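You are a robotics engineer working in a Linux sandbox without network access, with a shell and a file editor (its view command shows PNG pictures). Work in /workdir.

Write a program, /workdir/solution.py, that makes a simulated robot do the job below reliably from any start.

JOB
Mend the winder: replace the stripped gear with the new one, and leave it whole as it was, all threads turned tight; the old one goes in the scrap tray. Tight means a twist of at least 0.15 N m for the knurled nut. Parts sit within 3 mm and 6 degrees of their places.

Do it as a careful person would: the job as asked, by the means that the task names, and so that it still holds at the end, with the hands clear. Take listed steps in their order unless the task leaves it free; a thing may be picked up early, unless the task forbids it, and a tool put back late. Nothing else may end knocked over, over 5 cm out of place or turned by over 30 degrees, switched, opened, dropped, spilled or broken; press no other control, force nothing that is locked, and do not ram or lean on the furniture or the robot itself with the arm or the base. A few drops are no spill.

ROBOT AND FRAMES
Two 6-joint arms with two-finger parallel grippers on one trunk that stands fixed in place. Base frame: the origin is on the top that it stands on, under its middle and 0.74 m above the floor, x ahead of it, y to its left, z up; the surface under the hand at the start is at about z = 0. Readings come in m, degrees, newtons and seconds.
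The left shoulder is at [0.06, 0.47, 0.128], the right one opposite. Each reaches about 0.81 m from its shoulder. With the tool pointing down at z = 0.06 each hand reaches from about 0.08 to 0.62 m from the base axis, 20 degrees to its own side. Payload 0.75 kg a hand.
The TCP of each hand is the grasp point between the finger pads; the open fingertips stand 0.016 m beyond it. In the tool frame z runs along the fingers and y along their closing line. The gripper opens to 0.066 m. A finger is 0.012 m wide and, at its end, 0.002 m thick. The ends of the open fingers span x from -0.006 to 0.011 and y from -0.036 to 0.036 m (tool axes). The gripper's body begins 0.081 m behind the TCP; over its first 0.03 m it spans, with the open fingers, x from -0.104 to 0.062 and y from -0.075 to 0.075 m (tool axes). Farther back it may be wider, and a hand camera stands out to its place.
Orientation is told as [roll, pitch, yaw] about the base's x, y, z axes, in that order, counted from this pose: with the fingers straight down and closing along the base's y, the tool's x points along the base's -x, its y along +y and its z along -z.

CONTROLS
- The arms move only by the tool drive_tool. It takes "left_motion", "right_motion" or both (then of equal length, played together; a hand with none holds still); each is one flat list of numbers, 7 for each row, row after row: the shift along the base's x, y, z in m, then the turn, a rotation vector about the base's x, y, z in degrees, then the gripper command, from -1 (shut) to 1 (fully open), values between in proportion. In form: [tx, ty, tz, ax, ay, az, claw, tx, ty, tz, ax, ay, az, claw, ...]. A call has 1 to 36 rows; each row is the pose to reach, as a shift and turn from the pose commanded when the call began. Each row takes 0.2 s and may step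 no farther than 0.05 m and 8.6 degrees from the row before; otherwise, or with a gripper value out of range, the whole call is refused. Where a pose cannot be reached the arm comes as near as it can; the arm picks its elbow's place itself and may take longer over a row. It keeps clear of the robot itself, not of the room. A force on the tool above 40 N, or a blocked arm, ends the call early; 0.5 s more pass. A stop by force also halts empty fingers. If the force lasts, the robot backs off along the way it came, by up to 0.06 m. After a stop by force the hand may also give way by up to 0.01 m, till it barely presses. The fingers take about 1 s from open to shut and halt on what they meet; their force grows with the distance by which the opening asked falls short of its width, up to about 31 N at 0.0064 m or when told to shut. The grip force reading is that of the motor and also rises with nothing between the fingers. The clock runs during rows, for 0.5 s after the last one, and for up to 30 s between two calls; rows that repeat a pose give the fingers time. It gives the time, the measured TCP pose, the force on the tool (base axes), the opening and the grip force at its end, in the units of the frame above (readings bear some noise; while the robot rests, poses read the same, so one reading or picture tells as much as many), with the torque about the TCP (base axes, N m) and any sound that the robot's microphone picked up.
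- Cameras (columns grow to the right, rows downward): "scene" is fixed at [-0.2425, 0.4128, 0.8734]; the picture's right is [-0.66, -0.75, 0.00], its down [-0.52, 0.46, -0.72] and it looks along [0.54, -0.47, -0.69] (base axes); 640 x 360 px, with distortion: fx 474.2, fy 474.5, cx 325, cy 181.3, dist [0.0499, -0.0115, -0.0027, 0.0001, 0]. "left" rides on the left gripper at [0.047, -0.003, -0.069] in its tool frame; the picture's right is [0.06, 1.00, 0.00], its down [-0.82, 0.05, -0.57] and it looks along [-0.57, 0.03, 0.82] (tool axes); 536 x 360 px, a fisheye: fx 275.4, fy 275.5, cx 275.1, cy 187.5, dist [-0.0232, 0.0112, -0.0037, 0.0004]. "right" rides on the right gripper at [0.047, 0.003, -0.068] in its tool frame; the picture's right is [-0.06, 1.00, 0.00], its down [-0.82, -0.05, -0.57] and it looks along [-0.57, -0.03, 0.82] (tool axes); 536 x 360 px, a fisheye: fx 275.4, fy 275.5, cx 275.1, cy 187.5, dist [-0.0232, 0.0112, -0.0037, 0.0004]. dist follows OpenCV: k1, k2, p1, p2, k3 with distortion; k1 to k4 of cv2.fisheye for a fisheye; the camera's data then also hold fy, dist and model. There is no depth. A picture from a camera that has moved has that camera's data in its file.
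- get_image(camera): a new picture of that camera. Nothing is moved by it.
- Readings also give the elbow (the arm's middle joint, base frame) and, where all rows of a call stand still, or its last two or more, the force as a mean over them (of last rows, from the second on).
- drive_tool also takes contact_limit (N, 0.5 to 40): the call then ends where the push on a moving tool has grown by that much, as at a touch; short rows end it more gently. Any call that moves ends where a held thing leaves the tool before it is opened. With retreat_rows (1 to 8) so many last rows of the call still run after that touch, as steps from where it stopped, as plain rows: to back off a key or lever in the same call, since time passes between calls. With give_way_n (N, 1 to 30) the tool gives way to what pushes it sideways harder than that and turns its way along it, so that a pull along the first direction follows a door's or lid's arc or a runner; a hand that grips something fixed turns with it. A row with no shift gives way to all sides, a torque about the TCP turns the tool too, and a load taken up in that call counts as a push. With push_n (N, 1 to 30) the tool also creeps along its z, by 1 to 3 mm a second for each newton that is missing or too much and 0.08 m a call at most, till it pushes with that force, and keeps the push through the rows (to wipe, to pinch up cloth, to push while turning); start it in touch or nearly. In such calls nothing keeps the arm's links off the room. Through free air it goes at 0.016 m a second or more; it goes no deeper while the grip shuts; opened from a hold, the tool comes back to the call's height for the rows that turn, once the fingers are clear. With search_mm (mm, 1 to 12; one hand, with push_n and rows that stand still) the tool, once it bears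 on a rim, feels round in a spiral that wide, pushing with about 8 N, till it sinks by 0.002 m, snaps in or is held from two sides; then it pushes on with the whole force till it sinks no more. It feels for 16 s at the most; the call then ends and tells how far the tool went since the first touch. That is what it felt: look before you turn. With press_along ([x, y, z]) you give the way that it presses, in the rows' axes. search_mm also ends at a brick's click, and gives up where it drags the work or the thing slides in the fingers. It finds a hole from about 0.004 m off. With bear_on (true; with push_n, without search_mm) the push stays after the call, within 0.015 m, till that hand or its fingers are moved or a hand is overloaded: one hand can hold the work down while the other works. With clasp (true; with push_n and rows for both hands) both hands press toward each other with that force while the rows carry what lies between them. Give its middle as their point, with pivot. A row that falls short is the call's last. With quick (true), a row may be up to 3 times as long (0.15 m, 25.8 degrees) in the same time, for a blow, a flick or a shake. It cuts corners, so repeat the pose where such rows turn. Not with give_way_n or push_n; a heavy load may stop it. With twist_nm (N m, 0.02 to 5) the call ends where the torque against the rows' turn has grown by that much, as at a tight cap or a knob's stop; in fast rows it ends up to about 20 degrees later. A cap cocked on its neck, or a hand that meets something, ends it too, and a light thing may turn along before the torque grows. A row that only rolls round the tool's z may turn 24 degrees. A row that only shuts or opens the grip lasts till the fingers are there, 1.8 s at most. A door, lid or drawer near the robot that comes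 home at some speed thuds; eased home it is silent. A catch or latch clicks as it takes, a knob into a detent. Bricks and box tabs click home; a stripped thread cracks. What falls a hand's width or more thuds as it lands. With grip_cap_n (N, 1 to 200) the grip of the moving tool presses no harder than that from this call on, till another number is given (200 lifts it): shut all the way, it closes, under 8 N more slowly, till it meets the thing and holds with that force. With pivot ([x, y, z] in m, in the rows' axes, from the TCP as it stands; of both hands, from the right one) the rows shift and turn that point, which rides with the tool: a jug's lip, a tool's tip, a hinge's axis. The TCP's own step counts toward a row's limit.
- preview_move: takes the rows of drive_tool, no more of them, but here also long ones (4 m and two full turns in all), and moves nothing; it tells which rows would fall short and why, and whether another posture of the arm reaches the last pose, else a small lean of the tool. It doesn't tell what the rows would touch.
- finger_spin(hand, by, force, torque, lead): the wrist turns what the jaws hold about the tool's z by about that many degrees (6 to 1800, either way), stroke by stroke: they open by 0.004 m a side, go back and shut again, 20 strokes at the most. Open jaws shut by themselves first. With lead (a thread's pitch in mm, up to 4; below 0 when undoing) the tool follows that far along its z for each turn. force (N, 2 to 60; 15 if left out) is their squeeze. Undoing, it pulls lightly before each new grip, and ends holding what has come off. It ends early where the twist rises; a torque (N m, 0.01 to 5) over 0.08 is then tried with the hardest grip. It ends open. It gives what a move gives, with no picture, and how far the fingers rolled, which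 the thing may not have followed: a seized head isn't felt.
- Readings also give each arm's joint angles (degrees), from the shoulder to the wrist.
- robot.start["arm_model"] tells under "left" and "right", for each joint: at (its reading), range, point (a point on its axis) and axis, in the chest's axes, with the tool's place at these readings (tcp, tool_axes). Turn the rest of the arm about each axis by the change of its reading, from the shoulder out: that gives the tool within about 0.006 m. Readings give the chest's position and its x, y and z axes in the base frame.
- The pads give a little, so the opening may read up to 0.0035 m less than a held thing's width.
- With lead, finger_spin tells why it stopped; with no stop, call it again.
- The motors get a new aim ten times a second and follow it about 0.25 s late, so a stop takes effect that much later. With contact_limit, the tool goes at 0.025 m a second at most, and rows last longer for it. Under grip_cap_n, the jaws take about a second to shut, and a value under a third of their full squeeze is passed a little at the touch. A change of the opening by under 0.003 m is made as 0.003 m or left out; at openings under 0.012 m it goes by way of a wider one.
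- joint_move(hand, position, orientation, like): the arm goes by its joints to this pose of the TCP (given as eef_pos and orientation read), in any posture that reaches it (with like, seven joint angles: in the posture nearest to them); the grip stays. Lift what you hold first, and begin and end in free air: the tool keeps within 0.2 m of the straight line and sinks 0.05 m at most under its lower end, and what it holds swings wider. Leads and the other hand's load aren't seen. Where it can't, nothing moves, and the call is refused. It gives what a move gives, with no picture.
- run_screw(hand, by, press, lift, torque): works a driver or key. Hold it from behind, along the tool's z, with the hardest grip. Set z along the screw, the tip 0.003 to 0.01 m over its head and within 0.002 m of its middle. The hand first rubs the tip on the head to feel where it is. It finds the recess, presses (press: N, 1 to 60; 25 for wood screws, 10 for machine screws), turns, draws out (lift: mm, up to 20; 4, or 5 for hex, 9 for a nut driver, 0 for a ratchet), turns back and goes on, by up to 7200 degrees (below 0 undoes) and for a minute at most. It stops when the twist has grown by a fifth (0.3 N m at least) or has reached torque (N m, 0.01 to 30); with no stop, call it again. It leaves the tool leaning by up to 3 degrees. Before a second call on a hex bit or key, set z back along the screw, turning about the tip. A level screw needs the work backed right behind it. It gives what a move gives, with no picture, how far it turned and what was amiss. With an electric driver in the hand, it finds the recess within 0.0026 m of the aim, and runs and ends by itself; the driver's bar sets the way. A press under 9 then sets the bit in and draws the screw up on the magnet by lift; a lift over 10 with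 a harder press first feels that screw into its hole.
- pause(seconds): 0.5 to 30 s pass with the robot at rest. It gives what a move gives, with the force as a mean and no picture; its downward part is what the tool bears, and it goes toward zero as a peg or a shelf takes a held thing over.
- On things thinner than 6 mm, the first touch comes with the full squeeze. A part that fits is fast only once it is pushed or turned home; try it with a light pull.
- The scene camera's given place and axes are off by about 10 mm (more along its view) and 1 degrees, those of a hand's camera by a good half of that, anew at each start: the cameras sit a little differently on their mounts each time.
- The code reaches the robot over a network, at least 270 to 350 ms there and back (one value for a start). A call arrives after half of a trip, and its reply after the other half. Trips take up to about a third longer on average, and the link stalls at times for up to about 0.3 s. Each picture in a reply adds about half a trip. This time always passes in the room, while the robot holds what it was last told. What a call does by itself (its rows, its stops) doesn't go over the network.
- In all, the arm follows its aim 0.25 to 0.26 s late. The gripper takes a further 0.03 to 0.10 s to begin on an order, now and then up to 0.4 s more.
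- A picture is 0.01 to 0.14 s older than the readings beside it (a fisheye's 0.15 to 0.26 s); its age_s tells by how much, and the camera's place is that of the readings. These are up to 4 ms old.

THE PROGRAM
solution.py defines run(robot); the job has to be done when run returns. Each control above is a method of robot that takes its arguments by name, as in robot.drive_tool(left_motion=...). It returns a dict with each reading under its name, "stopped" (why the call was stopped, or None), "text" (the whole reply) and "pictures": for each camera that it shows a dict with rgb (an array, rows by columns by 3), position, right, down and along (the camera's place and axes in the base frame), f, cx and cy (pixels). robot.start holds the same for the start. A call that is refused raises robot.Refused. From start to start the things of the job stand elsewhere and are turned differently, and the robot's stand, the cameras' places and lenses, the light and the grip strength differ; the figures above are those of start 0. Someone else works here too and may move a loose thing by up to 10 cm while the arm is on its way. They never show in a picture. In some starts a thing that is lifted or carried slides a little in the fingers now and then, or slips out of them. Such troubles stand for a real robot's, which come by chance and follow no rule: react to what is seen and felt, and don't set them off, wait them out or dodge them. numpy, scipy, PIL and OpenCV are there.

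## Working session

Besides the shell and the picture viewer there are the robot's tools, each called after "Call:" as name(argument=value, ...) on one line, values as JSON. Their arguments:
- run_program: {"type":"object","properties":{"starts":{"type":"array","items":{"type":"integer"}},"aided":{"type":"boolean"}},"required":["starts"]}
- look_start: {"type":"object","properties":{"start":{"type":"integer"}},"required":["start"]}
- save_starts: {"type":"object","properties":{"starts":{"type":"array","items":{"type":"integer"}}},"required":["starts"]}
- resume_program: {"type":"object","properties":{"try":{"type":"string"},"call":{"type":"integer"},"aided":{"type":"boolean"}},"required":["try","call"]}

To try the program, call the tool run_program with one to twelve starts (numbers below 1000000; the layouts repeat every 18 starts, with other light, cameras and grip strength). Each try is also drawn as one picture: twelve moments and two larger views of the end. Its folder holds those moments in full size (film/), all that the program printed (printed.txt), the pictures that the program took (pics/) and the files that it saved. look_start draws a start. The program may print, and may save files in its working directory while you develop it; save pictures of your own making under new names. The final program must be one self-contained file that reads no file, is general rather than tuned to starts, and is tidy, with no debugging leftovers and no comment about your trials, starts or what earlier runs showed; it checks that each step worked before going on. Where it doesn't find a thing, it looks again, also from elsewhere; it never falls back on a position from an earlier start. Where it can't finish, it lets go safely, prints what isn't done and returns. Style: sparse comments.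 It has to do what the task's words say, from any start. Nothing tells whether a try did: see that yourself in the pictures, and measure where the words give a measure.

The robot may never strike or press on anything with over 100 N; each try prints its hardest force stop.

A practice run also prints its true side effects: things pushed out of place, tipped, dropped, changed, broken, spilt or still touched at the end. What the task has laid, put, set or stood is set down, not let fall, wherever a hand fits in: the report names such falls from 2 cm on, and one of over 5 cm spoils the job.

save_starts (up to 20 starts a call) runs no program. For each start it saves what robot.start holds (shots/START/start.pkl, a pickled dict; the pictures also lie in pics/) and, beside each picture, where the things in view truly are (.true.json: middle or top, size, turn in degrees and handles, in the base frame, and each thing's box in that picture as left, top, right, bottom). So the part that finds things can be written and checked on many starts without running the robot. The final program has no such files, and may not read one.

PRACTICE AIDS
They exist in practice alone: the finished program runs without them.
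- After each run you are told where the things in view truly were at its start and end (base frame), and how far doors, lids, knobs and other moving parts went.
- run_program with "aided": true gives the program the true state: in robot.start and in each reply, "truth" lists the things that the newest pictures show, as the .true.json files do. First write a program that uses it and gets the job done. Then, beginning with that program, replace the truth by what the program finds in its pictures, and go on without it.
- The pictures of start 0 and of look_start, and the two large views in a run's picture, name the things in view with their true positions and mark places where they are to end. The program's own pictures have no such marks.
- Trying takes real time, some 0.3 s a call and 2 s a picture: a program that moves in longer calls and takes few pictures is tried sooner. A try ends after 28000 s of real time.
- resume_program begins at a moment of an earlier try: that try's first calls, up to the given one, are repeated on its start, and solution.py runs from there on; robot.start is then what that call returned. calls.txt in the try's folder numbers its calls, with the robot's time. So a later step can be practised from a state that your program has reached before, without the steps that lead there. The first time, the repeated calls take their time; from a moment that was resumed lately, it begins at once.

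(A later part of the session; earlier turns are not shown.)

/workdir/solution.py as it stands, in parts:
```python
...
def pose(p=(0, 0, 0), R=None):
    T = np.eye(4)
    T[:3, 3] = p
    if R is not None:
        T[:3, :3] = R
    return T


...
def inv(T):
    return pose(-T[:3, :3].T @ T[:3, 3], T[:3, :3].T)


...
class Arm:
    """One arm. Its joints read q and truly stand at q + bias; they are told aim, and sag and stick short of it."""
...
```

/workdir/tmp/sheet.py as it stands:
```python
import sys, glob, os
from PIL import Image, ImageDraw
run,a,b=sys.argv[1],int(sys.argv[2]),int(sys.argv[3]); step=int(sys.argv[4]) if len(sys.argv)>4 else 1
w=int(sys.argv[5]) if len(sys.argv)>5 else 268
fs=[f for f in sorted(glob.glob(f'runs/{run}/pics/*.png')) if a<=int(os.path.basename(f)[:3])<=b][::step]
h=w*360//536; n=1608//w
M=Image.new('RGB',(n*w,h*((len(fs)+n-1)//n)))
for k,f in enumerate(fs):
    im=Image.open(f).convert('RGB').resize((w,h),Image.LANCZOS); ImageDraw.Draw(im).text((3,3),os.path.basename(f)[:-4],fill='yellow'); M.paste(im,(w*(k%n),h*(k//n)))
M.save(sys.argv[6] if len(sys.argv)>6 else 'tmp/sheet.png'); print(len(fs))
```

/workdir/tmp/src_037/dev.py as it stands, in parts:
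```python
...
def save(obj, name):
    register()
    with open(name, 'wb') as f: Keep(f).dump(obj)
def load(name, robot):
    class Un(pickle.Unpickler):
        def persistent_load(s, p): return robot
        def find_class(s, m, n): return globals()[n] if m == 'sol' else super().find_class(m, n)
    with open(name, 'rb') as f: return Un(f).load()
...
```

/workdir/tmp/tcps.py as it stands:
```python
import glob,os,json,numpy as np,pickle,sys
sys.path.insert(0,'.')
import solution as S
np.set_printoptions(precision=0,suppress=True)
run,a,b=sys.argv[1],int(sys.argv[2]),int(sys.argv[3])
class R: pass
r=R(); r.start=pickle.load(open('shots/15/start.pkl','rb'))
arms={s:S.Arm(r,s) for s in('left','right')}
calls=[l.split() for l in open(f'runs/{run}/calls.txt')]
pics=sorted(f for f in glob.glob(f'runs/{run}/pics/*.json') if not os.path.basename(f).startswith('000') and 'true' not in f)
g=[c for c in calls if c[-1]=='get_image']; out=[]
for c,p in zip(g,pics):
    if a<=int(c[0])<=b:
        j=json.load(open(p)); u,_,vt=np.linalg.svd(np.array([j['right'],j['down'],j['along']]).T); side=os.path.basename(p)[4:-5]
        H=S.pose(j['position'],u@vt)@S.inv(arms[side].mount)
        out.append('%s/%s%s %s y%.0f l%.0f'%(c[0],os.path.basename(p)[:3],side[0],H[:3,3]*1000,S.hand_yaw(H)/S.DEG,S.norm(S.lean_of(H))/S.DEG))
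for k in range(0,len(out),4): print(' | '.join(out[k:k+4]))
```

View /workdir/tmp/ends038.png

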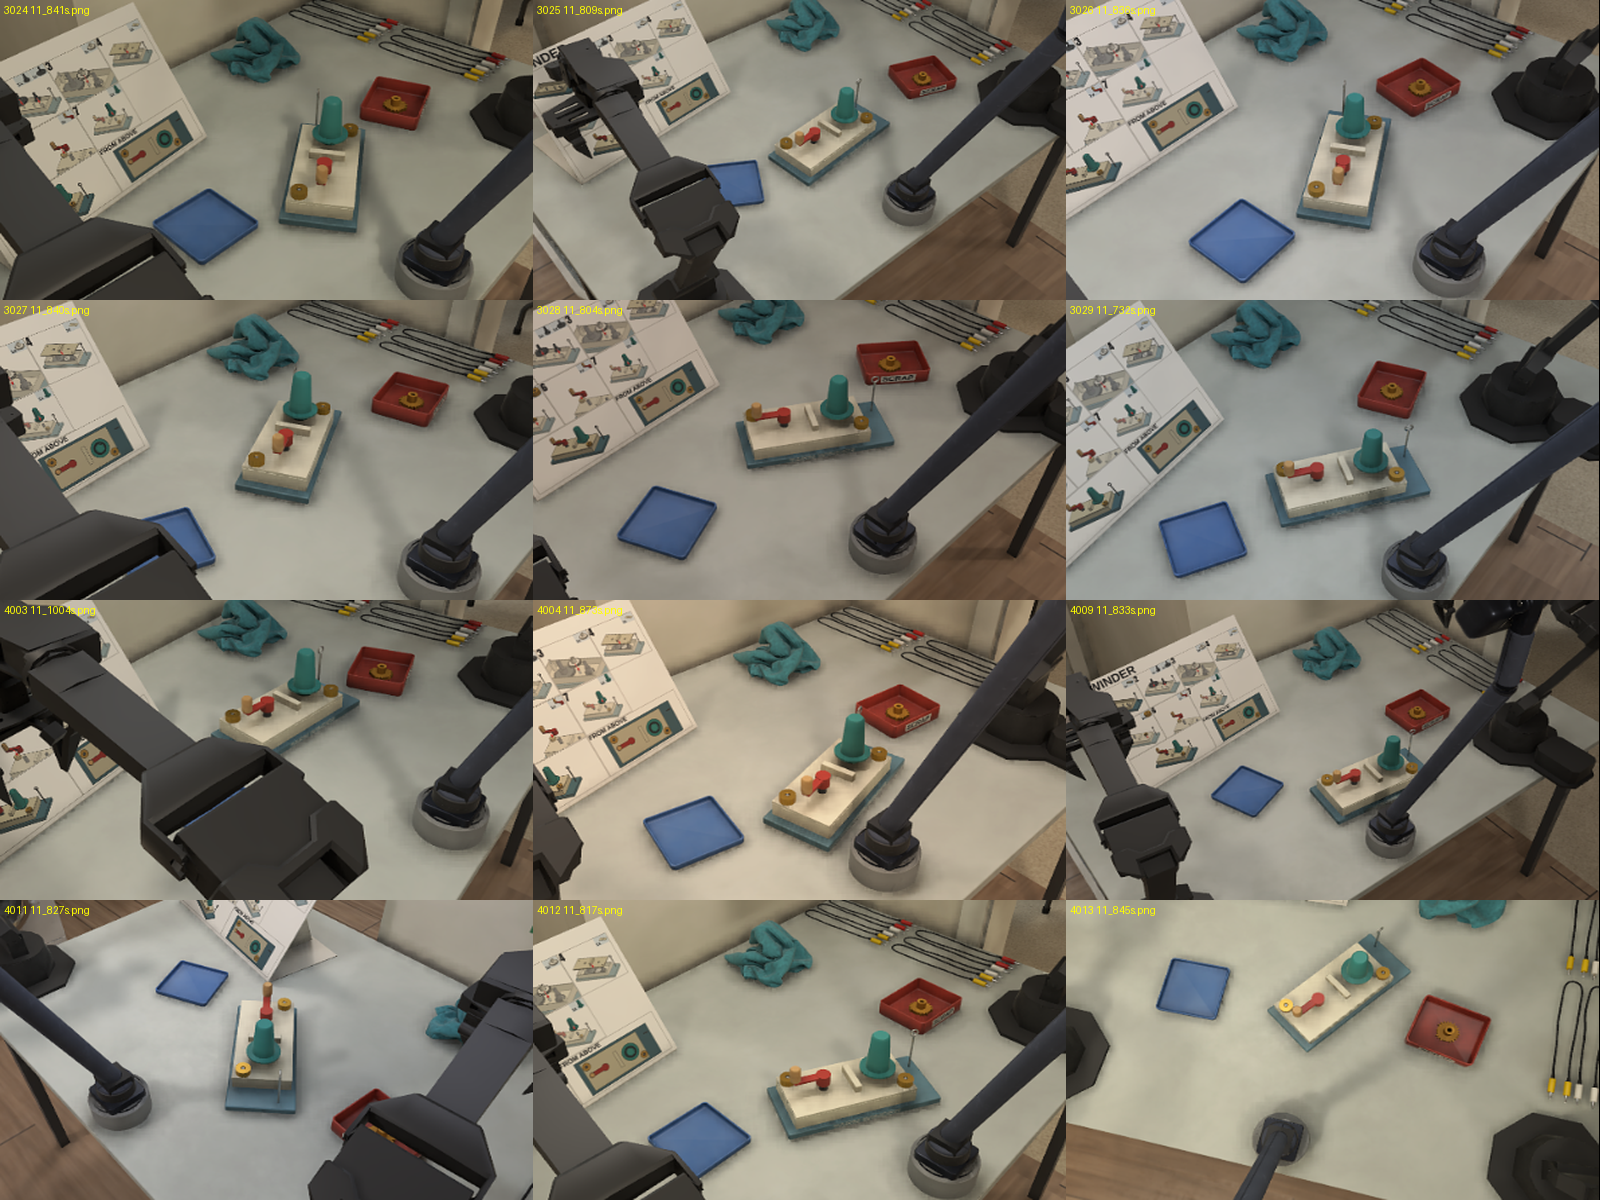

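View /workdir/tmp/gears038.png

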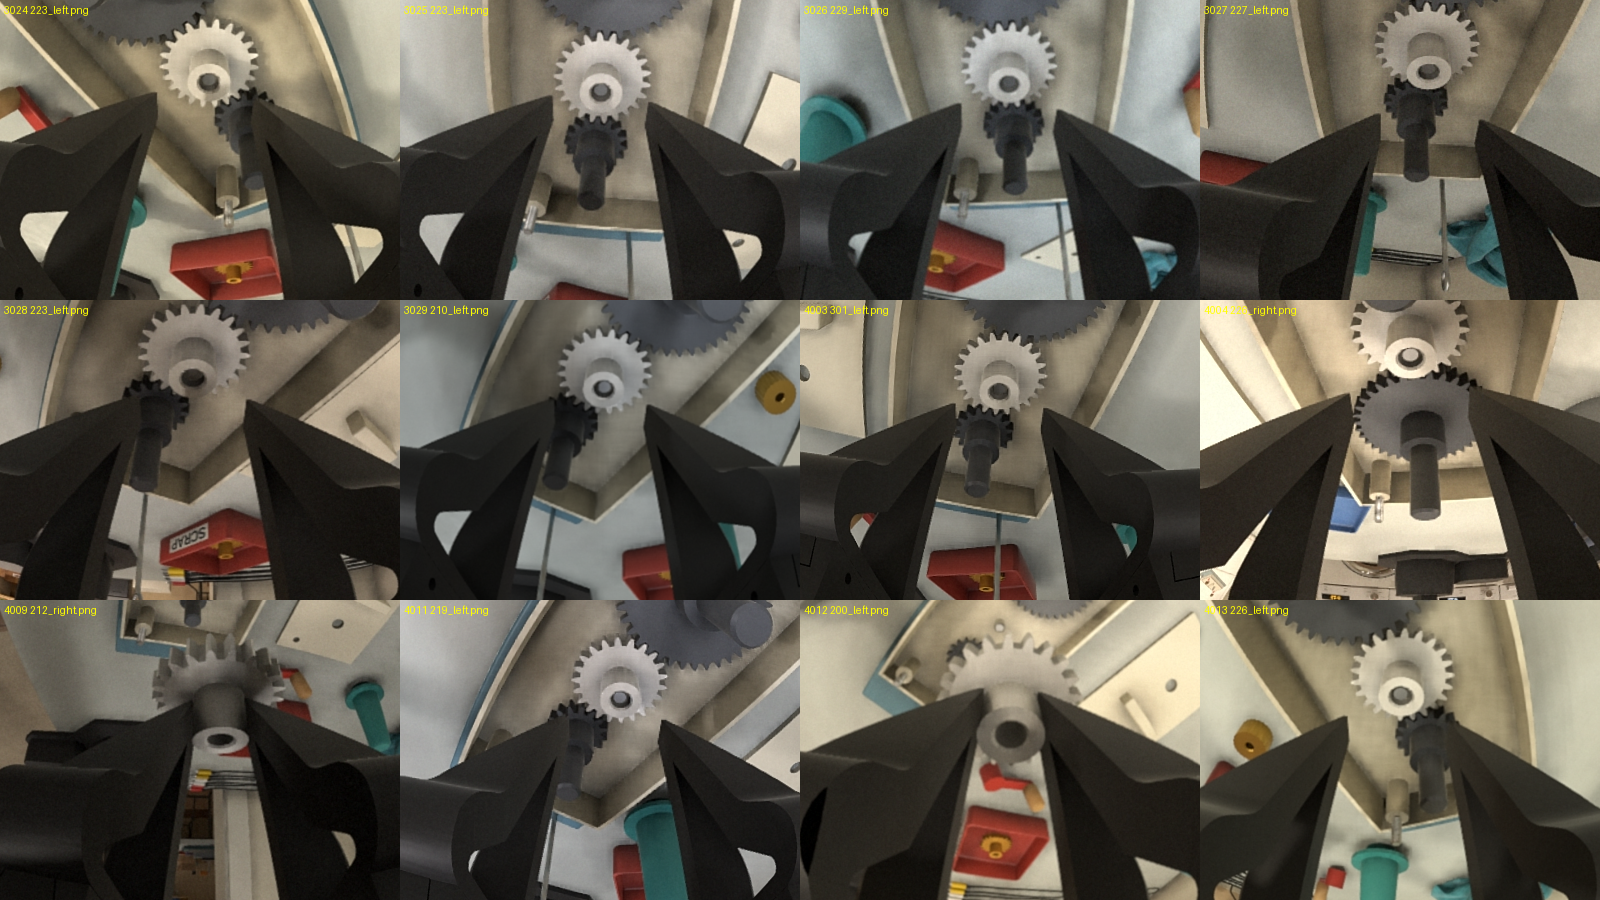

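```bash
cd /workdir; export PYTHONPATH=$PYTHONPATH:tmp
python - <<'E'
import glob,os,json,numpy as np,pickle
import solution as S
from PIL import Image, ImageDraw
class R: pass
r=R(); r.start=pickle.load(open('shots/15/start.pkl','rb'))
arms={s:S.Arm(r,s) for s in('left','right')}
rows=[]
for n in (3027,4003,4004,4009):
    pics=sorted(f for f in glob.glob(f'runs/038_start{n}/pics/*.json') if not os.path.basename(f).startswith('000') and 'true' not in f)
    zs=[]
    for p in pics:
        j=json.load(open(p)); u,_,vt=np.linalg.svd(np.array([j['right'],j['down'],j['along']]).T); side=os.path.basename(p)[4:-5]
        zs.append((S.pose(j['position'],u@vt)@S.inv(arms[side].mount))[2,3])
    hi=[k for k,z in enumerate(zs) if k>6 and z>0.19]
    firsts=[k for k in hi if k-1 not in hi]
    print(n,[os.path.basename(pics[k])[:-5] for k in firsts])
    for k in firsts: rows.append((n,[p[:-5]+'.png' for p in pics[k-2:k+4]]))
w,h=268,180; M=Image.new('RGB',(6*w,h*len(rows)))
for i,(n,fs) in enumerate(rows):
    for k,f in enumerate(fs):
        im=Image.open(f).convert('RGB').resize((w,h),Image.LANCZOS); ImageDraw.Draw(im).text((3,3),f'{n} '+os.path.basename(f)[:-4],fill='yellow'); M.paste(im,(w*k,h*i))
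M.save('tmp/s.png')
E
```

```text
3027 ['242_right']
4003 ['167_left', '185_left']
4004 ['241_right']
4009 ['102_right']
```

View /workdir/tmp/s.png

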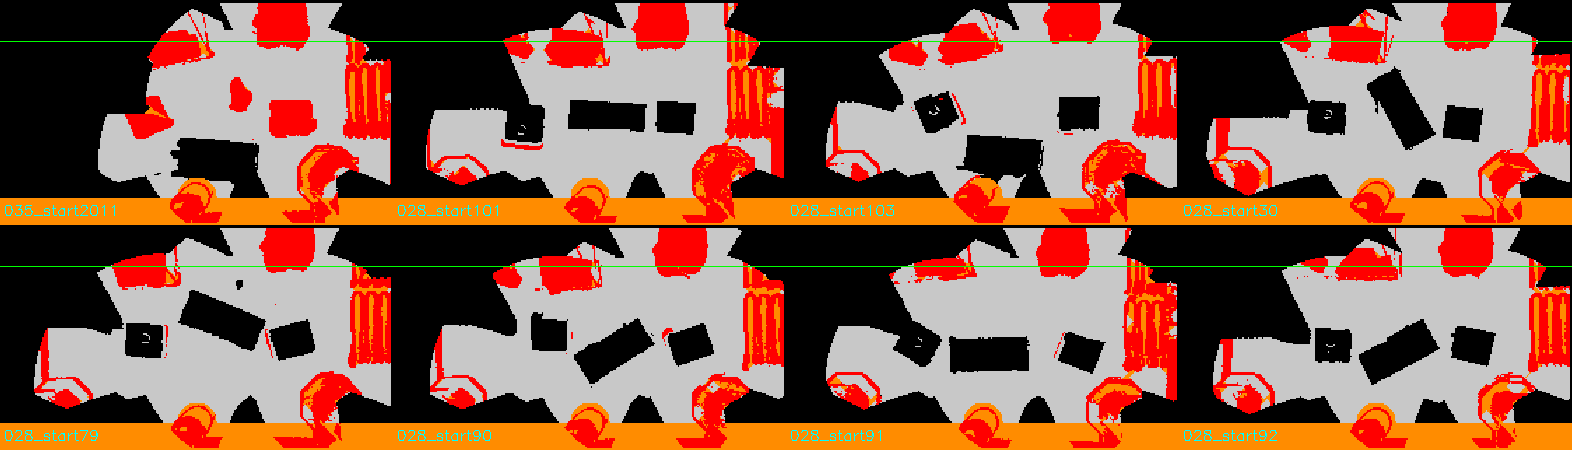

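```bash
cd /workdir; export PYTHONPATH=$PYTHONPATH:tmp; python tmp/tcps.py 038_start4003 0 472 | cut -c1-200 | head -42; python tmp/sheet.py 038_start4003 140 250 1 200 tmp/s.png
```

```text
3/004r [ 181. -118.  298.] y0 l0 | 5/007r [ 355. -285.  299.] y-0 l2 | 7/009r [ 196. -367.  300.] y-2 l2 | 9/012r [ 259. -206.  296.] y128 l2
12/016l [183. 119. 293.] y-0 l0 | 15/020r [ 340. -131.  185.] y68 l1 | 17/023r [ 343. -138.  124.] y66 l2 | 20/026r [ 341. -136.  127.] y67 l2
22/029r [ 342. -136.  149.] y66 l2 | 24/031r [ 452. -210.   82.] y88 l5 | 30/039r [ 455. -210.  130.] y88 l4 | 32/041r [378. -46. 148.] y68 l2
34/044r [377. -49.  81.] y66 l2 | 37/047r [376. -50.  86.] y66 l2 | 39/050r [377. -50. 108.] y66 l2 | 41/053r [ 201. -240.   41.] y133 l20
47/060r [ 198. -241.   76.] y133 l19 | 49/063r [355. -90. 100.] y-24 l1 | 51/065r [357. -95.  67.] y-23 l2 | 60/077r [319. -55. 100.] y-26 l2
63/081r [ 256. -114.   96.] y-85 l2 | 65/083r [ 254. -116.   71.] y-85 l2 | 66/084r [ 254. -115.   71.] y-85 l2 | 68/087r [ 256. -113.   72.] y-99 l1
71/091r [ 254. -114.   73.] y-98 l2 | 73/094r [ 255. -113.   74.] y-98 l1 | 76/098r [ 255. -114.   76.] y-98 l2 | 78/100r [ 255. -113.   76.] y-98 l1
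81/104r [ 255. -114.   78.] y-98 l2 | 83/107r [ 255. -113.   78.] y-98 l2 | 86/110r [ 257. -114.   77.] y-139 l2 | 88/112r [ 258. -112.   92.] y-139 l2
90/115r [ 115. -214.   33.] y-175 l2 | 96/121r [ 116. -212.   48.] y-174 l2 | 102/128l [384.  35.  92.] y148 l3 | 104/131l [382.  31.  66.] y149 l3
105/132l [382.  31.  66.] y149 l3 | 107/134l [383.  31.  65.] y148 l3 | 110/138l [381.  33.  71.] y148 l3 | 113/141l [381.  34.  70.] y148 l2
117/146l [377.  36.  69.] y148 l3 | 120/150l [376.  37.  70.] y148 l3 | 124/154l [374.  39.  73.] y148 l3 | 127/158l [371.  41.  69.] y148 l2
129/160l [375.  42.  70.] y107 l2 | 135/167l [360.  59. 216.] y-52 l3 | 137/169l [366.  41. 130.] y-1 l2 | 140/172l [370.  38. 102.] y149 l1
142/175l [369.  40.  73.] y148 l2 | 144/177l [371.  40.  73.] y149 l2 | 152/185l [356.  60. 215.] y-52 l3 | 154/188l [354.  55. 125.] y-1 l3
157/191r [311. -41. 103.] y162 l1 | 159/193r [309. -41.  69.] y162 l2 | 168/203r [311. -51. 102.] y166 l2 | 173/209l [360.  48.  99.] y148 l3
175/211l [359.  48.  72.] y149 l3 | 177/213l [358.  47.  72.] y149 l3 | 179/215l [360.  48.  73.] y107 l3 | 181/218l [360.  48.  89.] y107 l3
183/220l [403. 128.  33.] y62 l4 | 190/227l [406. 124.  46.] y62 l4 | 194/232r [306. -51.  97.] y-16 l2 | 196/234r [307. -54.  70.] y-16 l2
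199/237r [309. -53.  70.] y-16 l1 | 201/239r [309. -53. 109.] y-16 l1 | 203/241r [179. -13.  38.] y-16 l1 | 208/246r [180. -12.  58.] y-16 l1
210/249r [308. -62.  78.] y89 l2 | 212/251r [308. -59.  46.] y89 l2 | 214/253r [308. -59.  46.] y89 l2 | 216/255r [309. -58. 108.] y89 l2
218/257r [ 281. -345.   88.] y30 l2 | 220/259r [ 288. -340.   46.] y32 l4 | 226/265r [ 289. -340.   65.] y30 l3 | 230/270l [277. 184.  56.] y-49 l7
232/272l [284. 174.  27.] y-50 l8 | 235/275l [285. 174.  27.] y-50 l7 | 237/277l [285. 174.  41.] y-50 l7 | 239/279l [300. -57. 177.] y-79 l10
241/281l [300. -54. 111.] y-91 l8 | 243/283l [301. -56. 102.] y-91 l8 | 247/288l [299. -55.  74.] y-91 l8 | 251/292l [300. -57.  62.] y-91 l8
257/298l [300. -58.  47.] y-91 l9 | 260/301l [301. -57.  78.] y-91 l8 | 264/306r [190. -13.  54.] y164 l2 | 266/308r [188. -13.  23.] y164 l2
269/311r [189. -14.  25.] y164 l1 | 271/313r [190. -13.  38.] y164 l1 | 273/315r [325. -50. 116.] y165 l2 | 275/317r [321. -50. 105.] y165 l4
277/319r [319. -52. 107.] y164 l5 | 280/322r [320. -52.  96.] y164 l4 | 284/326r [320. -51.  92.] y165 l5 | 290/333r [319. -52.  70.] y164 l4
293/336r [319. -51. 102.] y164 l4 | 297/340l [404. 115.  43.] y-42 l2 | 299/342l [404. 120.  17.] y-41 l2 | 302/345l [405. 118.  18.] y-41 l2
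304/347l [405. 119.  31.] y-41 l2 | 306/349l [365.  40.  94.] y-41 l3 | 308/352l [363.  40.  83.] y-42 l4 | 312/356l [363.  40.  74.] y-42 l3
314/358l [361.  45.  74.] y107 l3 | 318/362l [360.  49.  72.] y106 l2 | 321/365l [360.  49.  72.] y107 l2 | 324/369l [359.  49.  72.] y106 l2
327/372l [359.  49.  71.] y106 l2 | 330/375l [359.  49.  72.] y106 l2 | 335/381l [359.  48.  71.] y106 l3 | 340/387l [359.  44.  90.] y-33 l3
344/391r [306. -50.  98.] y-16 l1 | 346/393r [306. -52.  69.] y-15 l2 | 355/402r [313. -55. 101.] y-12 l2 | 358/405r [ 109. -218.   50.] y48 l2
360/408r [ 114. -217.   20.] y48 l2 | 363/411r [ 114. -215.   20.] y48 l1 | 365/413r [ 114. -213.   36.] y48 l1 | 367/415r [ 260. -130.   97.] y5 l1
369/417r [ 260. -129.   83.] y5 l2 | 373/421r [ 262. -129.   85.] y5 l2 | 378/426r [ 261. -130.   76.] y5 l2 | 380/428r [ 263. -127.   76.] y-140 l2
383/431r [ 264. -127.   76.] y-140 l2 | 386/435r [ 263. -128.   76.] y-140 l2 | 389/438r [ 263. -128.   75.] y-140 l2 | 392/441r [ 264. -127.   75.] y-140 l2
396/445r [ 263. -129.   73.] y-140 l3 | 399/448r [ 263. -128.   73.] y-140 l3 | 403/453r [ 262. -134.  105.] y-42 l4 | 405/455r [311. -60.  95.] y-14 l2
407/457r [308. -60.  69.] y-14 l2 | 416/466r [336. -81. 102.] y-9 l2 | 418/468r [336. -80. 100.] y-10 l2 | 420/470r [337. -80.  68.] y-10 l2
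428/479r [343. -89. 102.] y-7 l2 | 430/481r [ 199. -240.   77.] y134 l20 | 432/483r [ 197. -239.   25.] y133 l20 | 434/485r [ 197. -239.   25.] y133 l20
436/487r [ 197. -238.   40.] y133 l20 | 438/489r [350. -38. 117.] y82 l1 | 440/491r [352. -38. 100.] y83 l1 | 449/500r [352. -37. 153.] y83 l1
451/502r [ 450. -216.  131.] y32 l1 | 453/504r [ 448. -216.   67.] y31 l1 | 455/506r [ 449. -216.   67.] y31 l0 | 457/509r [ 447. -216.   82.] y31 l1
459/511r [ 340. -131.  147.] y56 l5 | 461/513r [ 342. -130.  141.] y55 l5 | 471/523r [ 342. -131.  186.] y55 l2
30
```

View /workdir/runs/038_start4003/film.png

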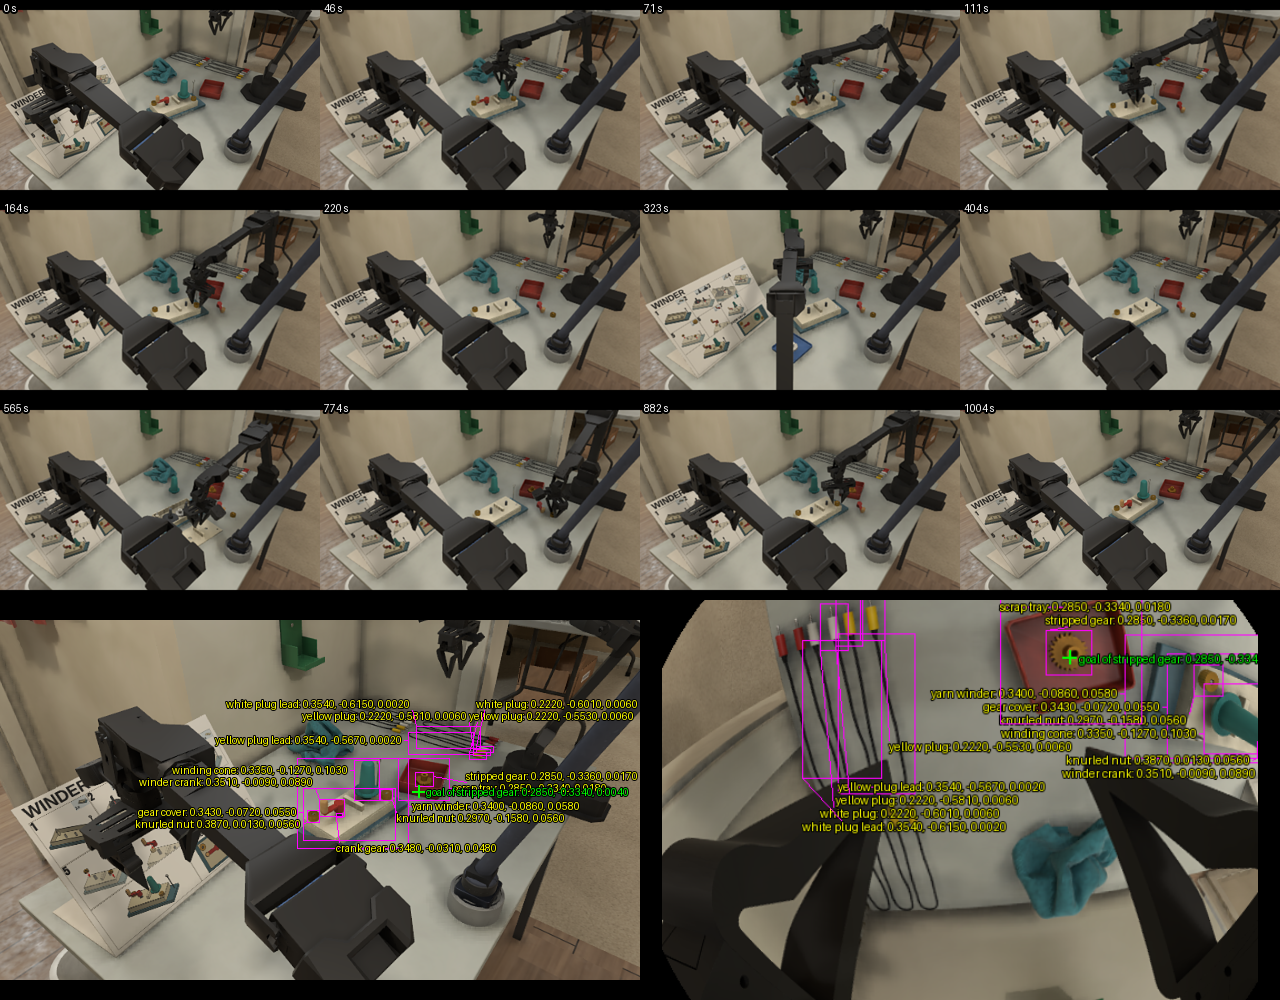

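```bash
cd /workdir; md5sum solution.py runs/037_start3012/solution.py runs/038_start4013/solution.py; grep -nE "^(import|from) " solution.py; echo "file access / aids:"; grep -cE "\bopen\(|pickle|imwrite|imread|truth|np\.load|np\.save" solution.py; grep -nE "print\(" solution.py | cut -c1-140
```

```text
7acfba0526d86d6d303db81937a6d6ca  solution.py
7acfba0526d86d6d303db81937a6d6ca  runs/037_start3012/solution.py
7acfba0526d86d6d303db81937a6d6ca  runs/038_start4013/solution.py
2:from contextlib import suppress
3:from functools import partial
5:import cv2
6:import numpy as np
7:from scipy import ndimage
8:from scipy.spatial.transform import Rotation
file access / aids:
0
1908:                print(f"Setback: {why}.")
1934:            print(f"Stopped: {why}. Not done: " + "; ".join(name for name, _ in steps[k:]) + ".")
1936:    print("The winder is mended.")
```

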